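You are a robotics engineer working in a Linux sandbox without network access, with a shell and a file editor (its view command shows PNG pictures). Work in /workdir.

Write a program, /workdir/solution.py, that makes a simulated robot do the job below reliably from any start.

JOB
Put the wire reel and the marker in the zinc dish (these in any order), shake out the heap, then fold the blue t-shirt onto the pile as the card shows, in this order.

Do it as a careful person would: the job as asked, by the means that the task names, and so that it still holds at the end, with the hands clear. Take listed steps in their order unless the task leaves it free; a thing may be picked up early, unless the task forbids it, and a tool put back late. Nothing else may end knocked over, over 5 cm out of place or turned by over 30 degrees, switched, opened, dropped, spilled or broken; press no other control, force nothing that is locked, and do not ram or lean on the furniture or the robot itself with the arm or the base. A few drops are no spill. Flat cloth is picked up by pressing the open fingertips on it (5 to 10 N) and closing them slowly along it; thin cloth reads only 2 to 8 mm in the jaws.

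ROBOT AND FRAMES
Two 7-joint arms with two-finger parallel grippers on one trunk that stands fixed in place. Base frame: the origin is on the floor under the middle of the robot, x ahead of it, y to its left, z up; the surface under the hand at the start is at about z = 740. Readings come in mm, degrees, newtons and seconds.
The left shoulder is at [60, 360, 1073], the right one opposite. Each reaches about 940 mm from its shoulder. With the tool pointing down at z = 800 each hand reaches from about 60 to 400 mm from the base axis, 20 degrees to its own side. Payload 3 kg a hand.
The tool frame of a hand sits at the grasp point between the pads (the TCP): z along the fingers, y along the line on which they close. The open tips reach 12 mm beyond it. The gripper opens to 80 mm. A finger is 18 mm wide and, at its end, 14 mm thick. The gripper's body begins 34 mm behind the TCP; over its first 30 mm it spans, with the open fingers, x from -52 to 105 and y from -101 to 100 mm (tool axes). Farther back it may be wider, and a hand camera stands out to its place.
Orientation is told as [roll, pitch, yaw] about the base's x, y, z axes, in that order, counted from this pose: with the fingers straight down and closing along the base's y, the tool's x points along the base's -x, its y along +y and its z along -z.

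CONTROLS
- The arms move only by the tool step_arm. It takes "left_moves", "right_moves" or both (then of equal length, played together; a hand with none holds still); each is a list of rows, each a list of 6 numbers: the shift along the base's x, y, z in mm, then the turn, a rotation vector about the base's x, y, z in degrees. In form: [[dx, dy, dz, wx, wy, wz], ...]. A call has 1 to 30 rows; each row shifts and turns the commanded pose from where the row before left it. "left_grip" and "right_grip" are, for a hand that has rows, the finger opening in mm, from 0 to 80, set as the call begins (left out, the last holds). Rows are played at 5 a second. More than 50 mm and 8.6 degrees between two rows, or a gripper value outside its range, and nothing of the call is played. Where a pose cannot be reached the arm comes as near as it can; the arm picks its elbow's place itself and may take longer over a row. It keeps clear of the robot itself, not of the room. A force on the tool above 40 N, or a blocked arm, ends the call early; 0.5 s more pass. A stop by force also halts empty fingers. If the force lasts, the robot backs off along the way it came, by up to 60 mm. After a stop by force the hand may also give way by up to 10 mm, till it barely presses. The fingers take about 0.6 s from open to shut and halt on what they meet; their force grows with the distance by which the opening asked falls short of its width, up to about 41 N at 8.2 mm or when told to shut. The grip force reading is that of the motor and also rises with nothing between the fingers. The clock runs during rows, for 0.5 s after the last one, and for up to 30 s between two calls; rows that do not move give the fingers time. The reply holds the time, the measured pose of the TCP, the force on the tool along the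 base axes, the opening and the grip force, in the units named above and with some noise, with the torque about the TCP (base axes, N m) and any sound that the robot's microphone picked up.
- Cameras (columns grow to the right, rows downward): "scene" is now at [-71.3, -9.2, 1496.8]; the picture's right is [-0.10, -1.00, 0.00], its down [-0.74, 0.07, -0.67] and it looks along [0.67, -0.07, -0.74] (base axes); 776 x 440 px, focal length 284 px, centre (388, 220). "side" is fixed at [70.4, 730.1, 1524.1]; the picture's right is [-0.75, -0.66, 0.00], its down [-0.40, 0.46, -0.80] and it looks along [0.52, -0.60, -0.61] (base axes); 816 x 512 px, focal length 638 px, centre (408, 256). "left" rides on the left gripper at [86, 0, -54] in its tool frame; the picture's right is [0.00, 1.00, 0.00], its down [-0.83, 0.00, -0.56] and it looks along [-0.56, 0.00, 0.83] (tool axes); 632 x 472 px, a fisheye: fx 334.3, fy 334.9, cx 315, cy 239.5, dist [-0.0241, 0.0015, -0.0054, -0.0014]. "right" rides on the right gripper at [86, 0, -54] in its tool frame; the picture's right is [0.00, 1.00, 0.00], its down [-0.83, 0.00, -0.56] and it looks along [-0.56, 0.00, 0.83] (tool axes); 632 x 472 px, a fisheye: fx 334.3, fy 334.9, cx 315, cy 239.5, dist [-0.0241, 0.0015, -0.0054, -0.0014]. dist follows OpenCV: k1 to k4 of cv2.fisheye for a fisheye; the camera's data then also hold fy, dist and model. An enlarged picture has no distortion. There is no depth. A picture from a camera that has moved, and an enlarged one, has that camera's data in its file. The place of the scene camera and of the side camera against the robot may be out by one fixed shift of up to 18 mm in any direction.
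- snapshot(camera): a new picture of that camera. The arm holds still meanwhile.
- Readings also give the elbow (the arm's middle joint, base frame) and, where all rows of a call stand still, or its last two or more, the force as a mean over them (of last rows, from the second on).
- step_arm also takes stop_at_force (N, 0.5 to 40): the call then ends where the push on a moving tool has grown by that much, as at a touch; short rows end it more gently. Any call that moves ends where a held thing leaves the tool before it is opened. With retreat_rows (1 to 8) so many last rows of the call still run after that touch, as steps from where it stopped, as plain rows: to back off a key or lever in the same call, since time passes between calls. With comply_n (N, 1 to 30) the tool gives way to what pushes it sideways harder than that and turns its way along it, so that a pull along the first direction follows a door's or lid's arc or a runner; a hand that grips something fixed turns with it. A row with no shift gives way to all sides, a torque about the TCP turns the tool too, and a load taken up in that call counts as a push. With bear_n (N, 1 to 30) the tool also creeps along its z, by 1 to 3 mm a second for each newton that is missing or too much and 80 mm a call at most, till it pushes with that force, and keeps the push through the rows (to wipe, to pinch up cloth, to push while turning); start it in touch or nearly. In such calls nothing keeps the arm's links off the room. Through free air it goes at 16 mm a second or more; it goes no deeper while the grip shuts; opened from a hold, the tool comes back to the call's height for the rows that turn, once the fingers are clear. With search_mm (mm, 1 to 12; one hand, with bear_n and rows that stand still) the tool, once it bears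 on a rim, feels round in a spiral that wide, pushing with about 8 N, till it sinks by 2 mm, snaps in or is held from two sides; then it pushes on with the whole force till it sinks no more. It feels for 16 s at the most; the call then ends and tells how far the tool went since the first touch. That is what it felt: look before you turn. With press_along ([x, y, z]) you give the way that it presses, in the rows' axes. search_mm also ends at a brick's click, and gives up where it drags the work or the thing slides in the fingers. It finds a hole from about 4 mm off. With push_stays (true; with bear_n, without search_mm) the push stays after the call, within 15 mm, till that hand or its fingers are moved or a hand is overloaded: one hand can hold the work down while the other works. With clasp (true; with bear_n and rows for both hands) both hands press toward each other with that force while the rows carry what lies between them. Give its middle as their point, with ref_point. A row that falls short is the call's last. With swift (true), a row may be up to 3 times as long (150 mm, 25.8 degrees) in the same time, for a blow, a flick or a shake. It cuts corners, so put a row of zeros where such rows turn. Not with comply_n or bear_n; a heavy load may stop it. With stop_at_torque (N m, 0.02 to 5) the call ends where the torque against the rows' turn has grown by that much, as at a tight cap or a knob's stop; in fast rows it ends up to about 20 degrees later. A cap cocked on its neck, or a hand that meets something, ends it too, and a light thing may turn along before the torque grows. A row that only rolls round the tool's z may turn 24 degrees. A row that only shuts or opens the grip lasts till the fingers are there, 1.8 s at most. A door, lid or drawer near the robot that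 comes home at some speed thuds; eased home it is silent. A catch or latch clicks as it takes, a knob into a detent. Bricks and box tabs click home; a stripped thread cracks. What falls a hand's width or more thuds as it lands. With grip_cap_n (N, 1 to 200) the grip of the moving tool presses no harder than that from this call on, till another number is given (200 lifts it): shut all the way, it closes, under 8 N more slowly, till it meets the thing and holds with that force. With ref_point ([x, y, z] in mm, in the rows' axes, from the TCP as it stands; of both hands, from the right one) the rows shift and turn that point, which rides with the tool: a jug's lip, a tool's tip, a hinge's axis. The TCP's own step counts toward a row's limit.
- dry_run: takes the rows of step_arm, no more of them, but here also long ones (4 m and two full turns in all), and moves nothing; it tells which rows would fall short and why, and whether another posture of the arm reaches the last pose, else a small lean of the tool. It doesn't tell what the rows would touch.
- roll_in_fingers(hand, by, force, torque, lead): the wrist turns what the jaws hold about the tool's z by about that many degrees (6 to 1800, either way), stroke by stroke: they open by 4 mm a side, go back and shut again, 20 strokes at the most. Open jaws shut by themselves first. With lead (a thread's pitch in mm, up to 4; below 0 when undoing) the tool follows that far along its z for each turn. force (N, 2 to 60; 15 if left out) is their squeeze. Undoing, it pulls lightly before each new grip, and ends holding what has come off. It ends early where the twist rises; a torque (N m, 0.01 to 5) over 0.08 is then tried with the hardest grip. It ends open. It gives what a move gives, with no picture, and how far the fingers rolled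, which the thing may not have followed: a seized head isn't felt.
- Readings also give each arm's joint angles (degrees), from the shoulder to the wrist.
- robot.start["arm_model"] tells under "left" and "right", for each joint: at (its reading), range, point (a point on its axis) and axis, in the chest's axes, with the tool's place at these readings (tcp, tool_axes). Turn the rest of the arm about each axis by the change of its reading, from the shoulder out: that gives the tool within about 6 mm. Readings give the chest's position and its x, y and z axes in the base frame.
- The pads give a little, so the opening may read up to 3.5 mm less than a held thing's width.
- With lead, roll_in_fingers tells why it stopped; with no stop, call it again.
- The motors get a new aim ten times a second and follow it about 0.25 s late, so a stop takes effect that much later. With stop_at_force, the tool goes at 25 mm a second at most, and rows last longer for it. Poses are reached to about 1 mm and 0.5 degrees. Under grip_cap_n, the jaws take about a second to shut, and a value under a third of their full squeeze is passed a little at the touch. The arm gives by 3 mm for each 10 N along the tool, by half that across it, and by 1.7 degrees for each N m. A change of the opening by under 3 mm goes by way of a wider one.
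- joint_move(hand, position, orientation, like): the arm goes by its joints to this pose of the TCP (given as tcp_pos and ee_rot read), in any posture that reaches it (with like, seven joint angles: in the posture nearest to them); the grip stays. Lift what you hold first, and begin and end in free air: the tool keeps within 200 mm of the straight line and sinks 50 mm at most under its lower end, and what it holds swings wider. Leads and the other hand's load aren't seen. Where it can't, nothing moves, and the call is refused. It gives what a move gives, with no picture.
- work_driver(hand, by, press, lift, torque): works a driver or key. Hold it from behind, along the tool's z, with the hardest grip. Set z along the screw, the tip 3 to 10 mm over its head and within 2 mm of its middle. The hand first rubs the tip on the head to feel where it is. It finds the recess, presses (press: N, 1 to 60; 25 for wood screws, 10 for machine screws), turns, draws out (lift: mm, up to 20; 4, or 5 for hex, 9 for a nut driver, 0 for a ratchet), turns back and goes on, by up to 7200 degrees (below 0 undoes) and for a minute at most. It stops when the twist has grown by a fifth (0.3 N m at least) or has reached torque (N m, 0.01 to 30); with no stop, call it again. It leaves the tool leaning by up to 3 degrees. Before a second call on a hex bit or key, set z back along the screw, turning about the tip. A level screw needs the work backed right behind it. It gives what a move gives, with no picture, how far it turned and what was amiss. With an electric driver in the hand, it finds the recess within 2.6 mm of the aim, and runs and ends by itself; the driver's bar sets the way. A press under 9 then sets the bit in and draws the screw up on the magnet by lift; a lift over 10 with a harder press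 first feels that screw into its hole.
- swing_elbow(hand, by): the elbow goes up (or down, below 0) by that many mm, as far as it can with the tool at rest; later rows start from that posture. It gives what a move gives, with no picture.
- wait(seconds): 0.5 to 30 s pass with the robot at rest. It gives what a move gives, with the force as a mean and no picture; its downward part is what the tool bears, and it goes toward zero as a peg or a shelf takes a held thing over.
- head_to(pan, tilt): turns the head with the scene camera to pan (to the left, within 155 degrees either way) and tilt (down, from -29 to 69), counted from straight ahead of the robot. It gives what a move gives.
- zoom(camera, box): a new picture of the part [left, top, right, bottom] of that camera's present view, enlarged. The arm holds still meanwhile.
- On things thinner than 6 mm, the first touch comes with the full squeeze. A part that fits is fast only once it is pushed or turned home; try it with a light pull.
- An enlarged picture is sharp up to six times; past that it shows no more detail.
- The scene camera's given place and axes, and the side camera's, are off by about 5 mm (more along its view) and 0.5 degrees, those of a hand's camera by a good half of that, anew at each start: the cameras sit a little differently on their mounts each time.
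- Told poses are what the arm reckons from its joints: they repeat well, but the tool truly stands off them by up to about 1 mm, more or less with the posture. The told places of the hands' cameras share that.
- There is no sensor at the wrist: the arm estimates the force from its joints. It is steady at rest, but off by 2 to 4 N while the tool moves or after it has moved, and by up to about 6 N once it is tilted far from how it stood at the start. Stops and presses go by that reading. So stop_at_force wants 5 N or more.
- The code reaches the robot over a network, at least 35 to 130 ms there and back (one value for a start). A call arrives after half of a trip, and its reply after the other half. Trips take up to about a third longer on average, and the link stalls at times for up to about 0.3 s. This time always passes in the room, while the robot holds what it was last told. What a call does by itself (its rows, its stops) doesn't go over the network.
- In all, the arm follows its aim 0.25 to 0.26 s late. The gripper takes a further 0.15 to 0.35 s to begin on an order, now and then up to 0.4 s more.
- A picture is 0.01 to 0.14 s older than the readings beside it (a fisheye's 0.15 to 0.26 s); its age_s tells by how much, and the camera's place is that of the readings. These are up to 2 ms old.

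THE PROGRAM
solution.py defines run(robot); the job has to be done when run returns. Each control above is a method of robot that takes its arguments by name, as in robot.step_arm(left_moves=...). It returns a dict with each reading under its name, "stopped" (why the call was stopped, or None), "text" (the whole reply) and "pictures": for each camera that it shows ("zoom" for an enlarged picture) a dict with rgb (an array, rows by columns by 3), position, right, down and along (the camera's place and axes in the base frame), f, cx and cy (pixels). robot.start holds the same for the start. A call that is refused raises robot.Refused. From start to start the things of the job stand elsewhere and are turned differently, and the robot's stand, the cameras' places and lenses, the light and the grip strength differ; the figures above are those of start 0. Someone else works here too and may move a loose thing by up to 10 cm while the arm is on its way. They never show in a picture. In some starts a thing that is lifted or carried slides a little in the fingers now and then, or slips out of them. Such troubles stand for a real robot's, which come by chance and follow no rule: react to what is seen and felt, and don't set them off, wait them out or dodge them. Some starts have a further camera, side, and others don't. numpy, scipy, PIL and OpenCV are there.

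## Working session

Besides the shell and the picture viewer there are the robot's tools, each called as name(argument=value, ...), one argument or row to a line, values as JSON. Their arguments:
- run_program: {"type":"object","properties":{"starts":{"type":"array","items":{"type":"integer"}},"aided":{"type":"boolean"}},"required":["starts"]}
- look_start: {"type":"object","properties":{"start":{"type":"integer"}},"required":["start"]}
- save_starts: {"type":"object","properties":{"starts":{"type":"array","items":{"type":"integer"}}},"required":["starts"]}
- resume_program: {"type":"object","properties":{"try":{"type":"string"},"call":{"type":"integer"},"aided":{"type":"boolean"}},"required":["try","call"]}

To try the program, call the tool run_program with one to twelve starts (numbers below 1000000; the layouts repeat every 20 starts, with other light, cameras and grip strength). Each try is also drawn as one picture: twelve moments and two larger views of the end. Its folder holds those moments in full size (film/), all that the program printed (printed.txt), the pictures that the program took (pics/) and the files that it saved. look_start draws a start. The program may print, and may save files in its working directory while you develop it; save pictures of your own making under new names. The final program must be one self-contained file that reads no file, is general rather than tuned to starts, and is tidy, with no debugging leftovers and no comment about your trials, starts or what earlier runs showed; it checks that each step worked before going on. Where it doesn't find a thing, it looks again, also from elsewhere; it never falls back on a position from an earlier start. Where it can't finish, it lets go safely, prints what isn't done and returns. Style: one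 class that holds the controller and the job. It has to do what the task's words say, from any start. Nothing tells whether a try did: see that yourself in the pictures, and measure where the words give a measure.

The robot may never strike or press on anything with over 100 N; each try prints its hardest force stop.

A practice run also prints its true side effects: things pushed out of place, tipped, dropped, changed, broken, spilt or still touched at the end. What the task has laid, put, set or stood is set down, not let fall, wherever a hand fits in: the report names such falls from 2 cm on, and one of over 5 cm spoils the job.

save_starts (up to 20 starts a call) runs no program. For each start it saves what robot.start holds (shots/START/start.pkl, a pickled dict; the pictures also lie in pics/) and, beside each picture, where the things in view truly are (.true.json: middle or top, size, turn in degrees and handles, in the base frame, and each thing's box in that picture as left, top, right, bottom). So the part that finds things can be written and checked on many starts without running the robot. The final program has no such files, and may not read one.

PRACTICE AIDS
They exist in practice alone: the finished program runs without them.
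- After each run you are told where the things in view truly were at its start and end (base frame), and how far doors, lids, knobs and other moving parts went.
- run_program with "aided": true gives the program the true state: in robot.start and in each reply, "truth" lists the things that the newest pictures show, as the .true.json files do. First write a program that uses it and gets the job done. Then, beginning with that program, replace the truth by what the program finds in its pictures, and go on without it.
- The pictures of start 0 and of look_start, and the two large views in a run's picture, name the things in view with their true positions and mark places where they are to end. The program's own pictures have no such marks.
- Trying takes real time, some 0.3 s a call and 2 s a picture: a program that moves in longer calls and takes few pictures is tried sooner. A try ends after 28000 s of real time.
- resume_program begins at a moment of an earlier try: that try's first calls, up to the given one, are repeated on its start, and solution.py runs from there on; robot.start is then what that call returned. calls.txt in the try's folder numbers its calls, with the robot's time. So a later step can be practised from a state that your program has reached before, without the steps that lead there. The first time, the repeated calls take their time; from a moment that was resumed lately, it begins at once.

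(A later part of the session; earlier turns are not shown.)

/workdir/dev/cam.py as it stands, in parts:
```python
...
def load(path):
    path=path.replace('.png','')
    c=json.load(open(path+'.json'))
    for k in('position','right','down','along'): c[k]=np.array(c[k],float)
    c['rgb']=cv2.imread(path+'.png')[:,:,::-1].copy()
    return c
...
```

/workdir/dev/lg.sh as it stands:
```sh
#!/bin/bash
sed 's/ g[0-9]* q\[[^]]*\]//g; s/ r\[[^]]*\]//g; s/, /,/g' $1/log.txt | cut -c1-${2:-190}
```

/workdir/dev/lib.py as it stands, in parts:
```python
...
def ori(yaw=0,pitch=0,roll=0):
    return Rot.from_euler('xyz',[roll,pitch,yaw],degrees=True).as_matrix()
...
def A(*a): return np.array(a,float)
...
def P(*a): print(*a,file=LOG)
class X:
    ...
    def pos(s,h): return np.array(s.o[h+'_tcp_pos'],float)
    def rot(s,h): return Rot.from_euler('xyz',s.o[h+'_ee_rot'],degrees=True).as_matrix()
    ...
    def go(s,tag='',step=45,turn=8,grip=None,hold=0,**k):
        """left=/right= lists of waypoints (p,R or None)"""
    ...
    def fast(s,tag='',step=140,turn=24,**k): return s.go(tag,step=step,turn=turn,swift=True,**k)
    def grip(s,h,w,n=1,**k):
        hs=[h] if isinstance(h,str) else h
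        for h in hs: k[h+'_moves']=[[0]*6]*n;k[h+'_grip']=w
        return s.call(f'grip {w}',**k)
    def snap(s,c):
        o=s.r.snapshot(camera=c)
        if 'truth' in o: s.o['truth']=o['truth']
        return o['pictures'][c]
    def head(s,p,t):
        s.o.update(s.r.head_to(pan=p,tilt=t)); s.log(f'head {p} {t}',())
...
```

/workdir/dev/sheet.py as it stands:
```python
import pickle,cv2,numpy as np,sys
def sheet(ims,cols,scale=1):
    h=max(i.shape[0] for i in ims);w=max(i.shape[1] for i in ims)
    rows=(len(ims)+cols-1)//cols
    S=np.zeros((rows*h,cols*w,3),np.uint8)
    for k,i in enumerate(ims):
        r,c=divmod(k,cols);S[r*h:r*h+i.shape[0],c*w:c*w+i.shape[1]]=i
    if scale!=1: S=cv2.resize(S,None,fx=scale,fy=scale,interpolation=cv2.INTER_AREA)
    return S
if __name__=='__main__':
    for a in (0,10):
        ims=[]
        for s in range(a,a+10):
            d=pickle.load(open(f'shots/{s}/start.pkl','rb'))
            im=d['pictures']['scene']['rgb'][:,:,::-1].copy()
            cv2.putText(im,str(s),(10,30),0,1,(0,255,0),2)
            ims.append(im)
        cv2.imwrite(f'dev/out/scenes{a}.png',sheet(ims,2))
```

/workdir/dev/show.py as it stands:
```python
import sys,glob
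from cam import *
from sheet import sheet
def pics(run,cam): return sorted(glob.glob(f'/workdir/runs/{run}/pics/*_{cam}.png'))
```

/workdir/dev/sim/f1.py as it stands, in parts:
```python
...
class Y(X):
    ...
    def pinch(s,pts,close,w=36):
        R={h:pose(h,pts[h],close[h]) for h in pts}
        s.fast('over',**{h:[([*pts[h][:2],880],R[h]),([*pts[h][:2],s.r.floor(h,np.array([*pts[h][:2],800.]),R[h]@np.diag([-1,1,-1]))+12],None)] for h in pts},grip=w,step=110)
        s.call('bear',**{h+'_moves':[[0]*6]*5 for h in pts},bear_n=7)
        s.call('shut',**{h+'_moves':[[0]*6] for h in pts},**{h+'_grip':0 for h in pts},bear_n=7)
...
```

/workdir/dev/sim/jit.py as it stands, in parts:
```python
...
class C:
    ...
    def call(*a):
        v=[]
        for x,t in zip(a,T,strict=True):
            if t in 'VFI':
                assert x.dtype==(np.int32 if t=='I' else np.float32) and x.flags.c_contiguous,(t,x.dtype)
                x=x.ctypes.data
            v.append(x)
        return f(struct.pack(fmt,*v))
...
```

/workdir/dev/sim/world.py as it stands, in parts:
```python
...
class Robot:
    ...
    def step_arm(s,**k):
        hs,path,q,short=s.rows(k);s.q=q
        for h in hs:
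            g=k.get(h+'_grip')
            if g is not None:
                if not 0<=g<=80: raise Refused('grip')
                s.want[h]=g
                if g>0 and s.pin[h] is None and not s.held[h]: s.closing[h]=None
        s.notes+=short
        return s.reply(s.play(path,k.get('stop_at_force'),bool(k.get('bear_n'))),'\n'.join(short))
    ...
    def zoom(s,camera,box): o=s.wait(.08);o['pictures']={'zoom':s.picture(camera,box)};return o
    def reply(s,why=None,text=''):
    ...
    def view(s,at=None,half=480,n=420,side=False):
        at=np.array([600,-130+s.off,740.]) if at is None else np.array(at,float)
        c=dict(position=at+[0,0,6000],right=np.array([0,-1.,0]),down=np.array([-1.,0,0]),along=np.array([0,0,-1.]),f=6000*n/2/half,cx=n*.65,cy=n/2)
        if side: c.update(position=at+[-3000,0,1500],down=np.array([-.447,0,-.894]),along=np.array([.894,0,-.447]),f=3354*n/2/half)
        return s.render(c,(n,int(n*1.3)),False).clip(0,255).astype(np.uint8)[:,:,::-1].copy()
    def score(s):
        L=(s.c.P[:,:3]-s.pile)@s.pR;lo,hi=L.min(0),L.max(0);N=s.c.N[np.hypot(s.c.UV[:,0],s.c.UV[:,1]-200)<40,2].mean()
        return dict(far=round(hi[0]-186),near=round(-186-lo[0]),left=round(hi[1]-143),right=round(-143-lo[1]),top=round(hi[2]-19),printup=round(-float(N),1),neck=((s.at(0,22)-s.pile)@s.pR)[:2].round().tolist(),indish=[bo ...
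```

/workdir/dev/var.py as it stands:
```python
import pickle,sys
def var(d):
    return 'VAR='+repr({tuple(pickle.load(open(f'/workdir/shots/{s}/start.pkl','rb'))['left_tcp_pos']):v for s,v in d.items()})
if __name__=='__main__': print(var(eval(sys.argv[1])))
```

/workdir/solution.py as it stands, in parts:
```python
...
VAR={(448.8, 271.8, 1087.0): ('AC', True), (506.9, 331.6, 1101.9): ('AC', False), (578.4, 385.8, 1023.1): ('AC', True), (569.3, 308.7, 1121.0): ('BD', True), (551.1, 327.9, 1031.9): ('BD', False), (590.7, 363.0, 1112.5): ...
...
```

View /workdir/dev/out/a.png

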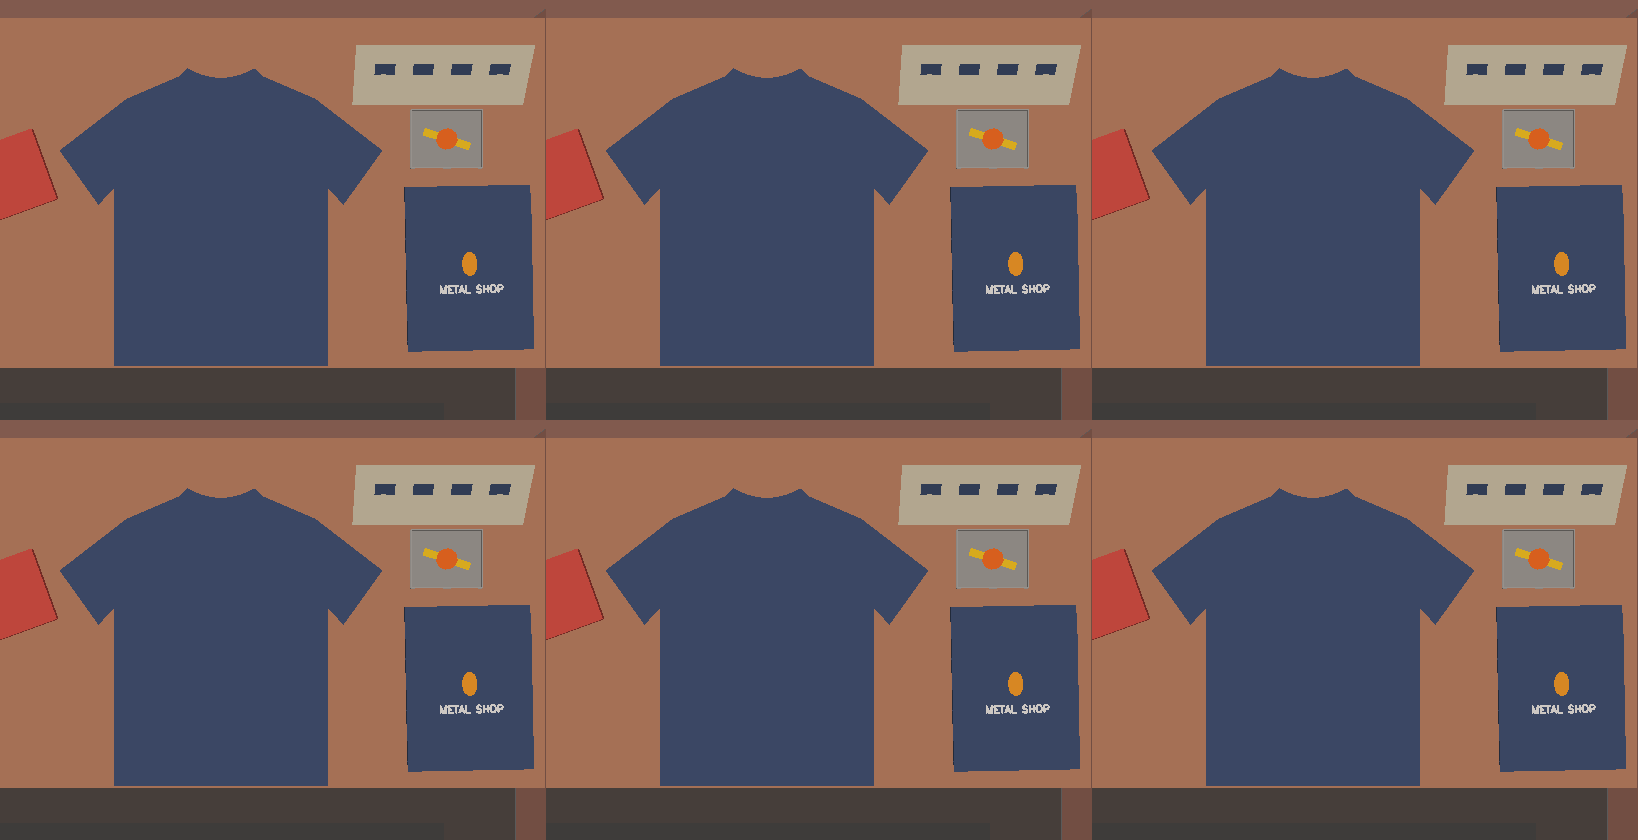

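```bash
cd /workdir/dev/sim && sed -i 's/if g>0 and s.pin\[h\] is None and not s.held\[h\]/if s.pin[h] is None and not s.held[h]/' world.py; cat > vs.sh <<'E'
python3 -c "
import cv2,sys,numpy as np;a=np.vstack([cv2.imread('/workdir/dev/out/a%s.png'%k) for k in sys.argv[2:]]);f=float(sys.argv[1]);cv2.imwrite('/workdir/dev/out/a.png',cv2.resize(a,None,fx=f,fy=f,interpolation=cv2.INTER_AREA))" "$@"
E
python3 f1.py 13 & python3 f1.py 20; wait; sh vs.sh .8 13 20
```

```text
5.859734773635864 37.17120000000043 []
7.0754945278167725 37.19040000000043 []
```

View /workdir/dev/out/a.png

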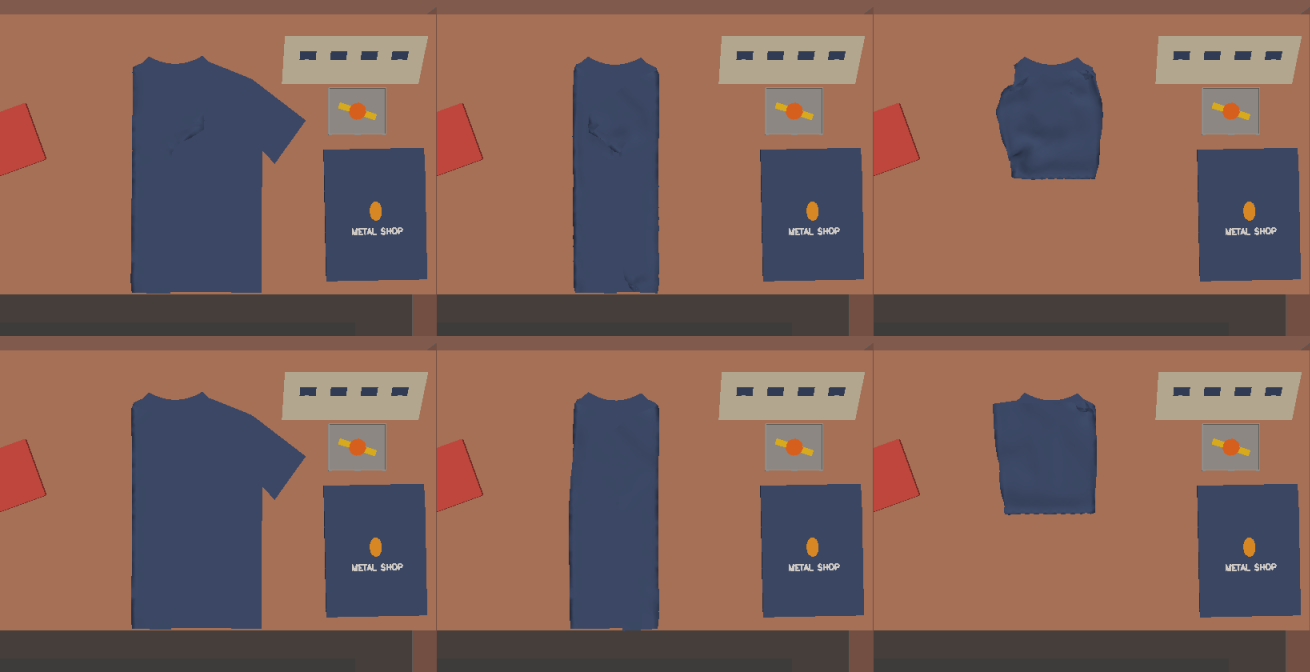

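```bash
cd /workdir/dev/sim && sed -i 's/yc+115/yc+80/; s/yc-115/yc-80/' f1.py && cat > f2.py <<'E'
from f1 import *
c=sys.argv[1];rows=[]
for var in sys.argv[2:]:
    r=pickle.load(open(f'/tmp/w/packet{c}.pkl','rb'));r.start=r.reply();x=Y(r);ims=[];P=r.c.P;yc=-10
    V=lambda side=False:ims.append(r.view(at=(r.c.P[:,:3].mean(0)+[0,-60,0]),half=300,n=260,side=side))
    x.fast(left=([450,400,1100],ori()));V();px,py=r.pile[:2]
    if var[0]=='F':
        cl=0 if var[1]=='x' else 90;x0=P[:,0].min();x.pinch({'right':A(x0+20,yc)},{'right':cl},50)
        R=x.rot('right')
        x.go(right=[([x0+80,yc,860],None),([x0+150,yc,1000],None),([x0+170,yc,1200],None)]);V(1)
        # turn half round so that the hem half faces the robot
        x.go(right=[([px+186,py+100,1220],None),([px+200,py,1220],None)],hold=3);V(1)
        x.go(right=[([px+200,py,1140],None),([px+60,py,1030],None),([px-90,py,890],None)]);V(1)
        x.go(right=[([px-166,py,815],None)]);V()
    x.grip('right',50);x.go(right=(x.pos('right')+[0,0,120],None),hold=4);V();V(1)
    print(var,r.score(),r.notes);rows+=ims
cv2.imwrite(f'/workdir/dev/out/a{c}.png',sheet(rows,7))
E
(python3 f1.py 13; python3 f2.py 13 Fx Fy) & (python3 f1.py 20; python3 f2.py 20 Fx Fy); wait; sh vs.sh .8 13 20
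```

```text
5.613859176635742 37.07520000000044 []
6.88776969909668 37.09440000000044 []
Fx {'far': 0, 'near': -21, 'left': -38, 'right': -46, 'top': 40, 'printup': -0.6, 'neck': [130.0, 20.0], 'indish': [True, True]} ['right hand out of reach: row 12 short by 26 mm at [ 737.  -10. 1200.] q[ 31.  54. -20.  18.  17. 106. 115.]', 'right hand out of reach: row 5 short by 47 mm at [ 689. -228. 1203.] q[ 19.  56. -67.  11.  62. 123.  97.]']
Fy {'far': -30, 'near': 0, 'left': -43, 'right': -23, 'top': 40, 'printup': -0.9, 'neck': [111.0, 41.0], 'indish': [True, True]} ['right hand out of reach: row 12 short by 25 mm at [ 737.  -10. 1200.] q[ 28.  54.  -2.  17.   1. 106.  27.]', 'right hand out of reach: row 14 short by 36 mm at [ 668. -575. 1220.] q[-17.  55. -43.   6.  42. 123. -21.]', 'right hand out of reach: row 3 short by 51 mm at [ 668. -575. 1140.] q[-13.  62. -72.  11.  68. 124. -24.]']
Fx {'far': 33, 'near': 4, 'left': -18, 'right': 20, 'top': 45, 'printup': -0.8, 'neck': [102.0, -90.0], 'indish': [True, True]} ['right hand out of reach: row 12 short by 28 mm at [ 742.  -10. 1200.] q[ 31.  55. -19.  18.  16. 106. 115.]', 'right hand out of reach: row 8 short by 64 mm at [ 672. -352. 1211.] q[ 12.  56. -88.  17.  78. 128.  83.]']
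Fy {'far': 12, 'near': -17, 'left': -25, 'right': 11, 'top': 50, 'printup': -0.5, 'neck': [147.0, -84.0], 'indish': [True, True]} ['right hand out of reach: row 12 short by 28 mm at [ 742.  -10. 1200.] q[ 28.  53.  -2.  20.   1. 105.  27.]', 'right hand out of reach: row 14 short by 36 mm at [ 668. -575. 1220.] q[-17.  56. -49.   6.  49. 124. -21.]', 'right hand out of reach: row 5 short by 108 mm at [ 598. -575. 1085.] q[-11.  66. -87.  17.  79. 130. -31.]']
```

View /workdir/dev/out/a.png

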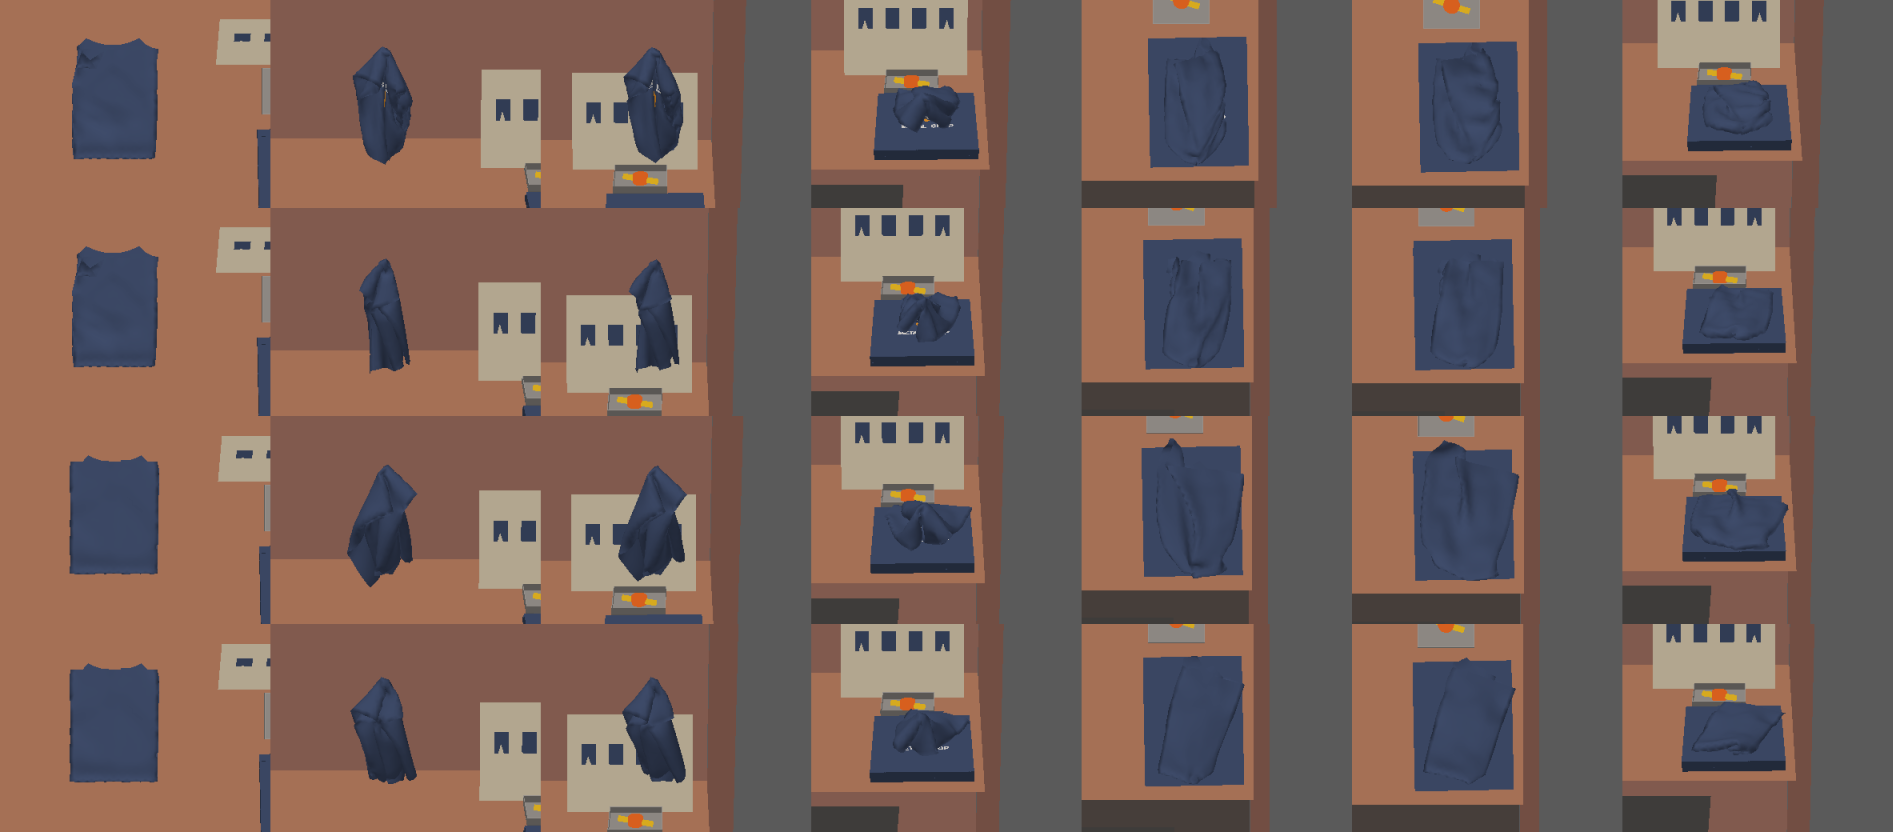

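```bash
cd /workdir; dev/lg.sh runs/007_start15 700; cd dev; cat > /tmp/a.py <<'E'
import sys;sys.path.insert(0,'/workdir/dev')
from show import *
ims=[cv2.imread(p) for p in pics('007_start15','right')[1:]]+[cv2.imread('/workdir/runs/002_start3/pics/'+n) for n in('009_right.png','011_right.png','003_zoom.png')]
cv2.imwrite('/workdir/dev/out/a.png',sheet(ims,3,.85))
E
python3 /tmp/a.py
```

```text
variant pile
[1.7 +1.7|2] a(2) l:[421,400,1149] F[-1,0,0] w80.0 r:[422,-400,1150] F[1,-1,0] w80.0
[2.8 +1.1|2] head 0 50
[{'name': 'folded blue t-shirt','centre': [472.0,-576.0,769.0],'size': [286.0,372.0,20.0],'yaw': -89.0,'tilt': 0,'foot_top_z': [760.0,779.0]},{'name': 'folded blue t-shirt','centre': [490.0,-571.0,749.0],'size': [286.0,372.0,20.0],'yaw': -91.0,'tilt': 0,'foot_top_z': [736.0,762.0]}]
[6.0 +3.2|8] over(9) r:[470,-576,810] F[0,-1,1] w60.0
[8.0 +2.0|12] touch(9) r:[471,-576,789] F[-1,0,5] w60.0
      ['stops so far: 1,the hardest at 40 N','stopped in row 8 (right hand): the force on the tool passed its limit at 40 N (the readings are from after the stop); the commanded pose is now the measured one']
[9.0 +1.0|15] drag(8) r:[472,-572,790] F[2,-1,3] w60.0
      ['stops so far: 2,the hardest at 40 N','stopped in row 3 (right hand): the force on the tool passed its limit at 40 N (the readings are from after the stop); the commanded pose is now the measured one']
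[10.7 +1.7|18] up(6) r:[472,-576,1048] F[2,-1,0] w0.0
      ['stops so far: 2,the hardest at 40 N']
[{'name': 'folded blue t-shirt','centre': [473.0,-576.0,769.0],'size': [286.0,372.0,20.0],'yaw': -89.0,'tilt': 0,'foot_top_z': [760.0,779.0]},{'name': 'folded blue t-shirt','centre': [490.0,-571.0,749.0],'size': [286.0,372.0,20.0],'yaw': -91.0,'tilt': 0,'foot_top_z': [736.0,762.0]}]
[13.4 +2.7|24] side(10) r:[473,-386,760] F[2,0,0] w0.0
      ['stops so far: 2,the hardest at 40 N']
[17.0 +3.6|29] push(15) r:[472,-452,761] F[0,12,2] w0.0
      ['stops so far: 2,the hardest at 40 N']
[19.3 +2.3|32] up(9) r:[474,-480,1049] F[1,-1,1] w0.0
      ['stops so far: 2,the hardest at 40 N']
[{'name': 'folded blue t-shirt','centre': [473.0,-608.0,769.0],'size': [286.0,372.0,20.0],'yaw': -90.0,'tilt': 0,'foot_top_z': [760.0,779.0]},{'name': 'folded blue t-shirt','centre': [490.0,-605.0,749.0],'size': [286.0,372.0,20.0],'yaw': -91.0,'tilt': 0,'foot_top_z': [736.0,762.0]}]
```

View /workdir/dev/out/a.png

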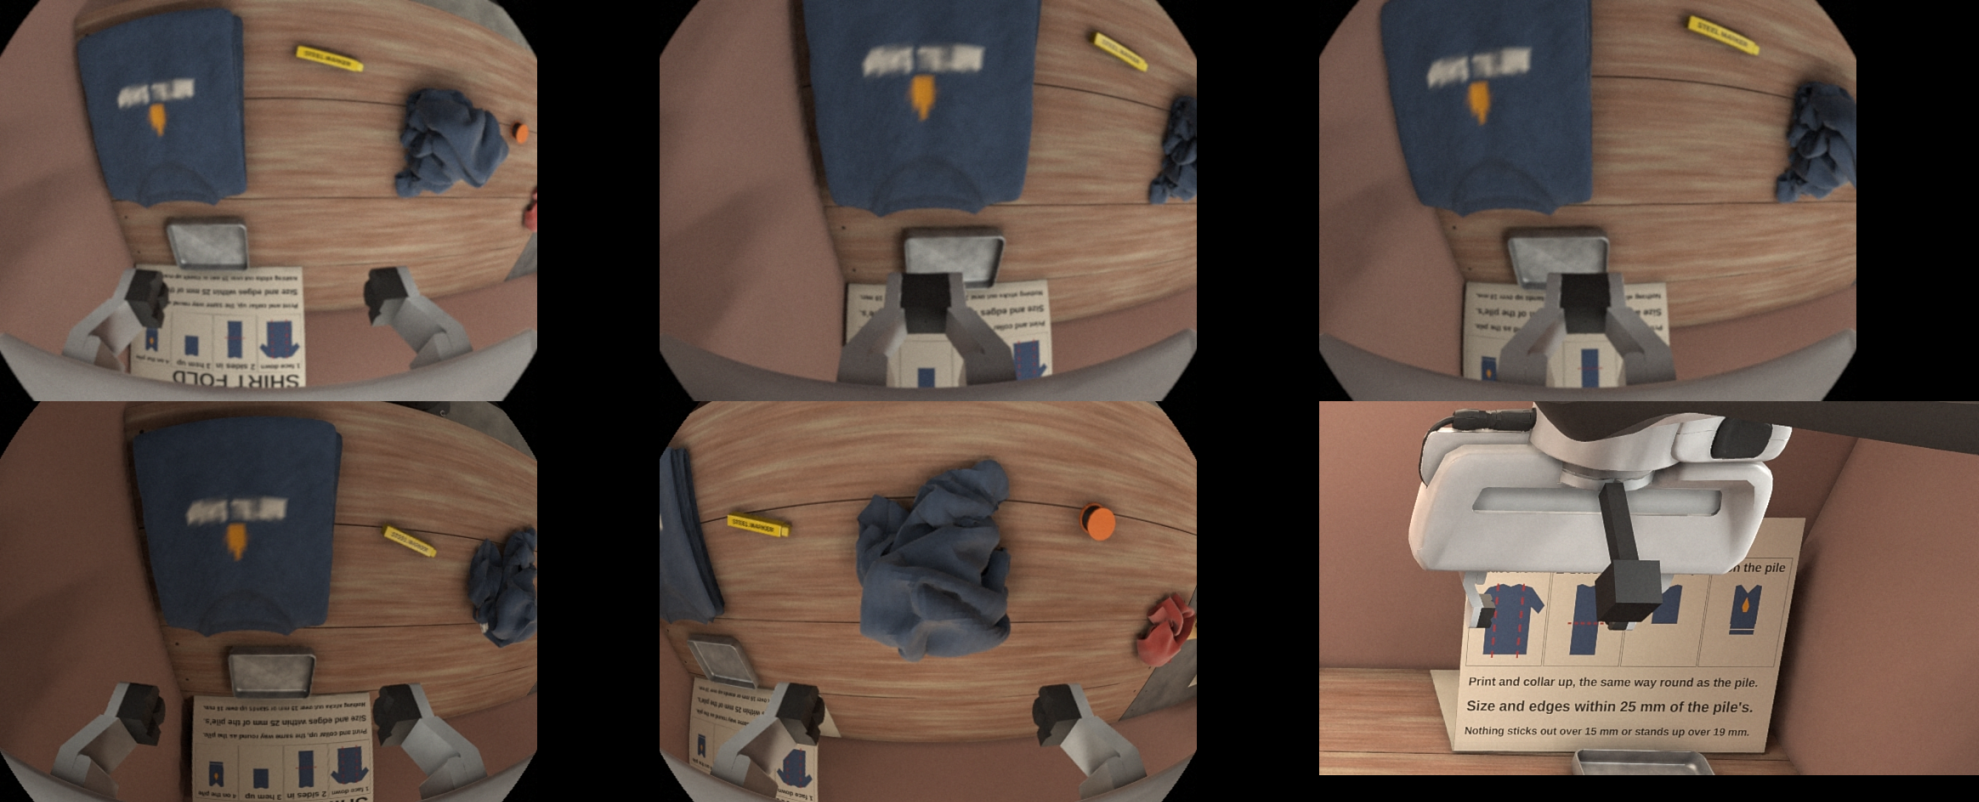

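```bash
cd /workdir; python3 dev/var.py "{1:('bear',5,4,60),2:('bear',8,4,60),3:('bear',12,4,60),5:('bear',8,10,0),6:('pos',2,10,60),7:('pos',4,10,60),10:('pos',3,20,0),11:('pos',6,5,60),12:('gap',0,0,0),13:('gap',12,0,0),14:('bear',20,4,60),4:('pos',3,10,60)}" > /tmp/v.py; cat /tmp/v.py - <<'E' | dev/mk.sh
def run(robot):
    x=X(robot);v=VAR[tuple(robot.start['left_tcp_pos'])];P('variant',v)
    def pl():
        x.snap('scene');x.snap('right');T=[t for t in x.o['truth'] if 'folded' in t['name']];P([(t['centre'],t['yaw']) for t in T]);return T
    x.fast('a',right=([420,-450,1150],ori()),left=([420,400,1150],ori()));x.head(-25,50)
    c=A(*max(pl(),key=lambda t:t['centre'][2])['centre'])
    if v[0]=='gap':
        R=ori(-90);R=Rot.from_rotvec([-v[1],0,0],degrees=True).as_matrix()@R
        x.go('over',right=[([c[0],c[1]-100,900],R)],grip=80)
        x.go('wall',right=([c[0],c[1]-200,900],None),step=5,stop_at_force=6);x.snap('scene');x.zoom('scene',[350,60,700,330])
        x.go('back',right=([c[0],c[1],1050],ori()));pl();return
    x.go('over',right=[([c[0]+8,c[1],900],ori(-90)),([c[0]+8,c[1],800],None)],grip=v[3])
    x.call('bear',right_moves=[[0]*6]*6,bear_n=v[1] if v[0]=='bear' else 4)
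    for k in range(2):
        if v[0]=='bear': x.call('drag',right_moves=[[0,v[2],0,0,0,0]]*(40//v[2]),bear_n=v[1])
        else: x.call('drag',right_moves=[[0,0,-v[1]/3*(k==0),0,0,0]]*3+[[0,v[2],0,0,0,0]]*(40//v[2]))
    x.go('up',right=([c[0],c[1]+80,1050],None));pl()
E
```

```text
(no output)
```

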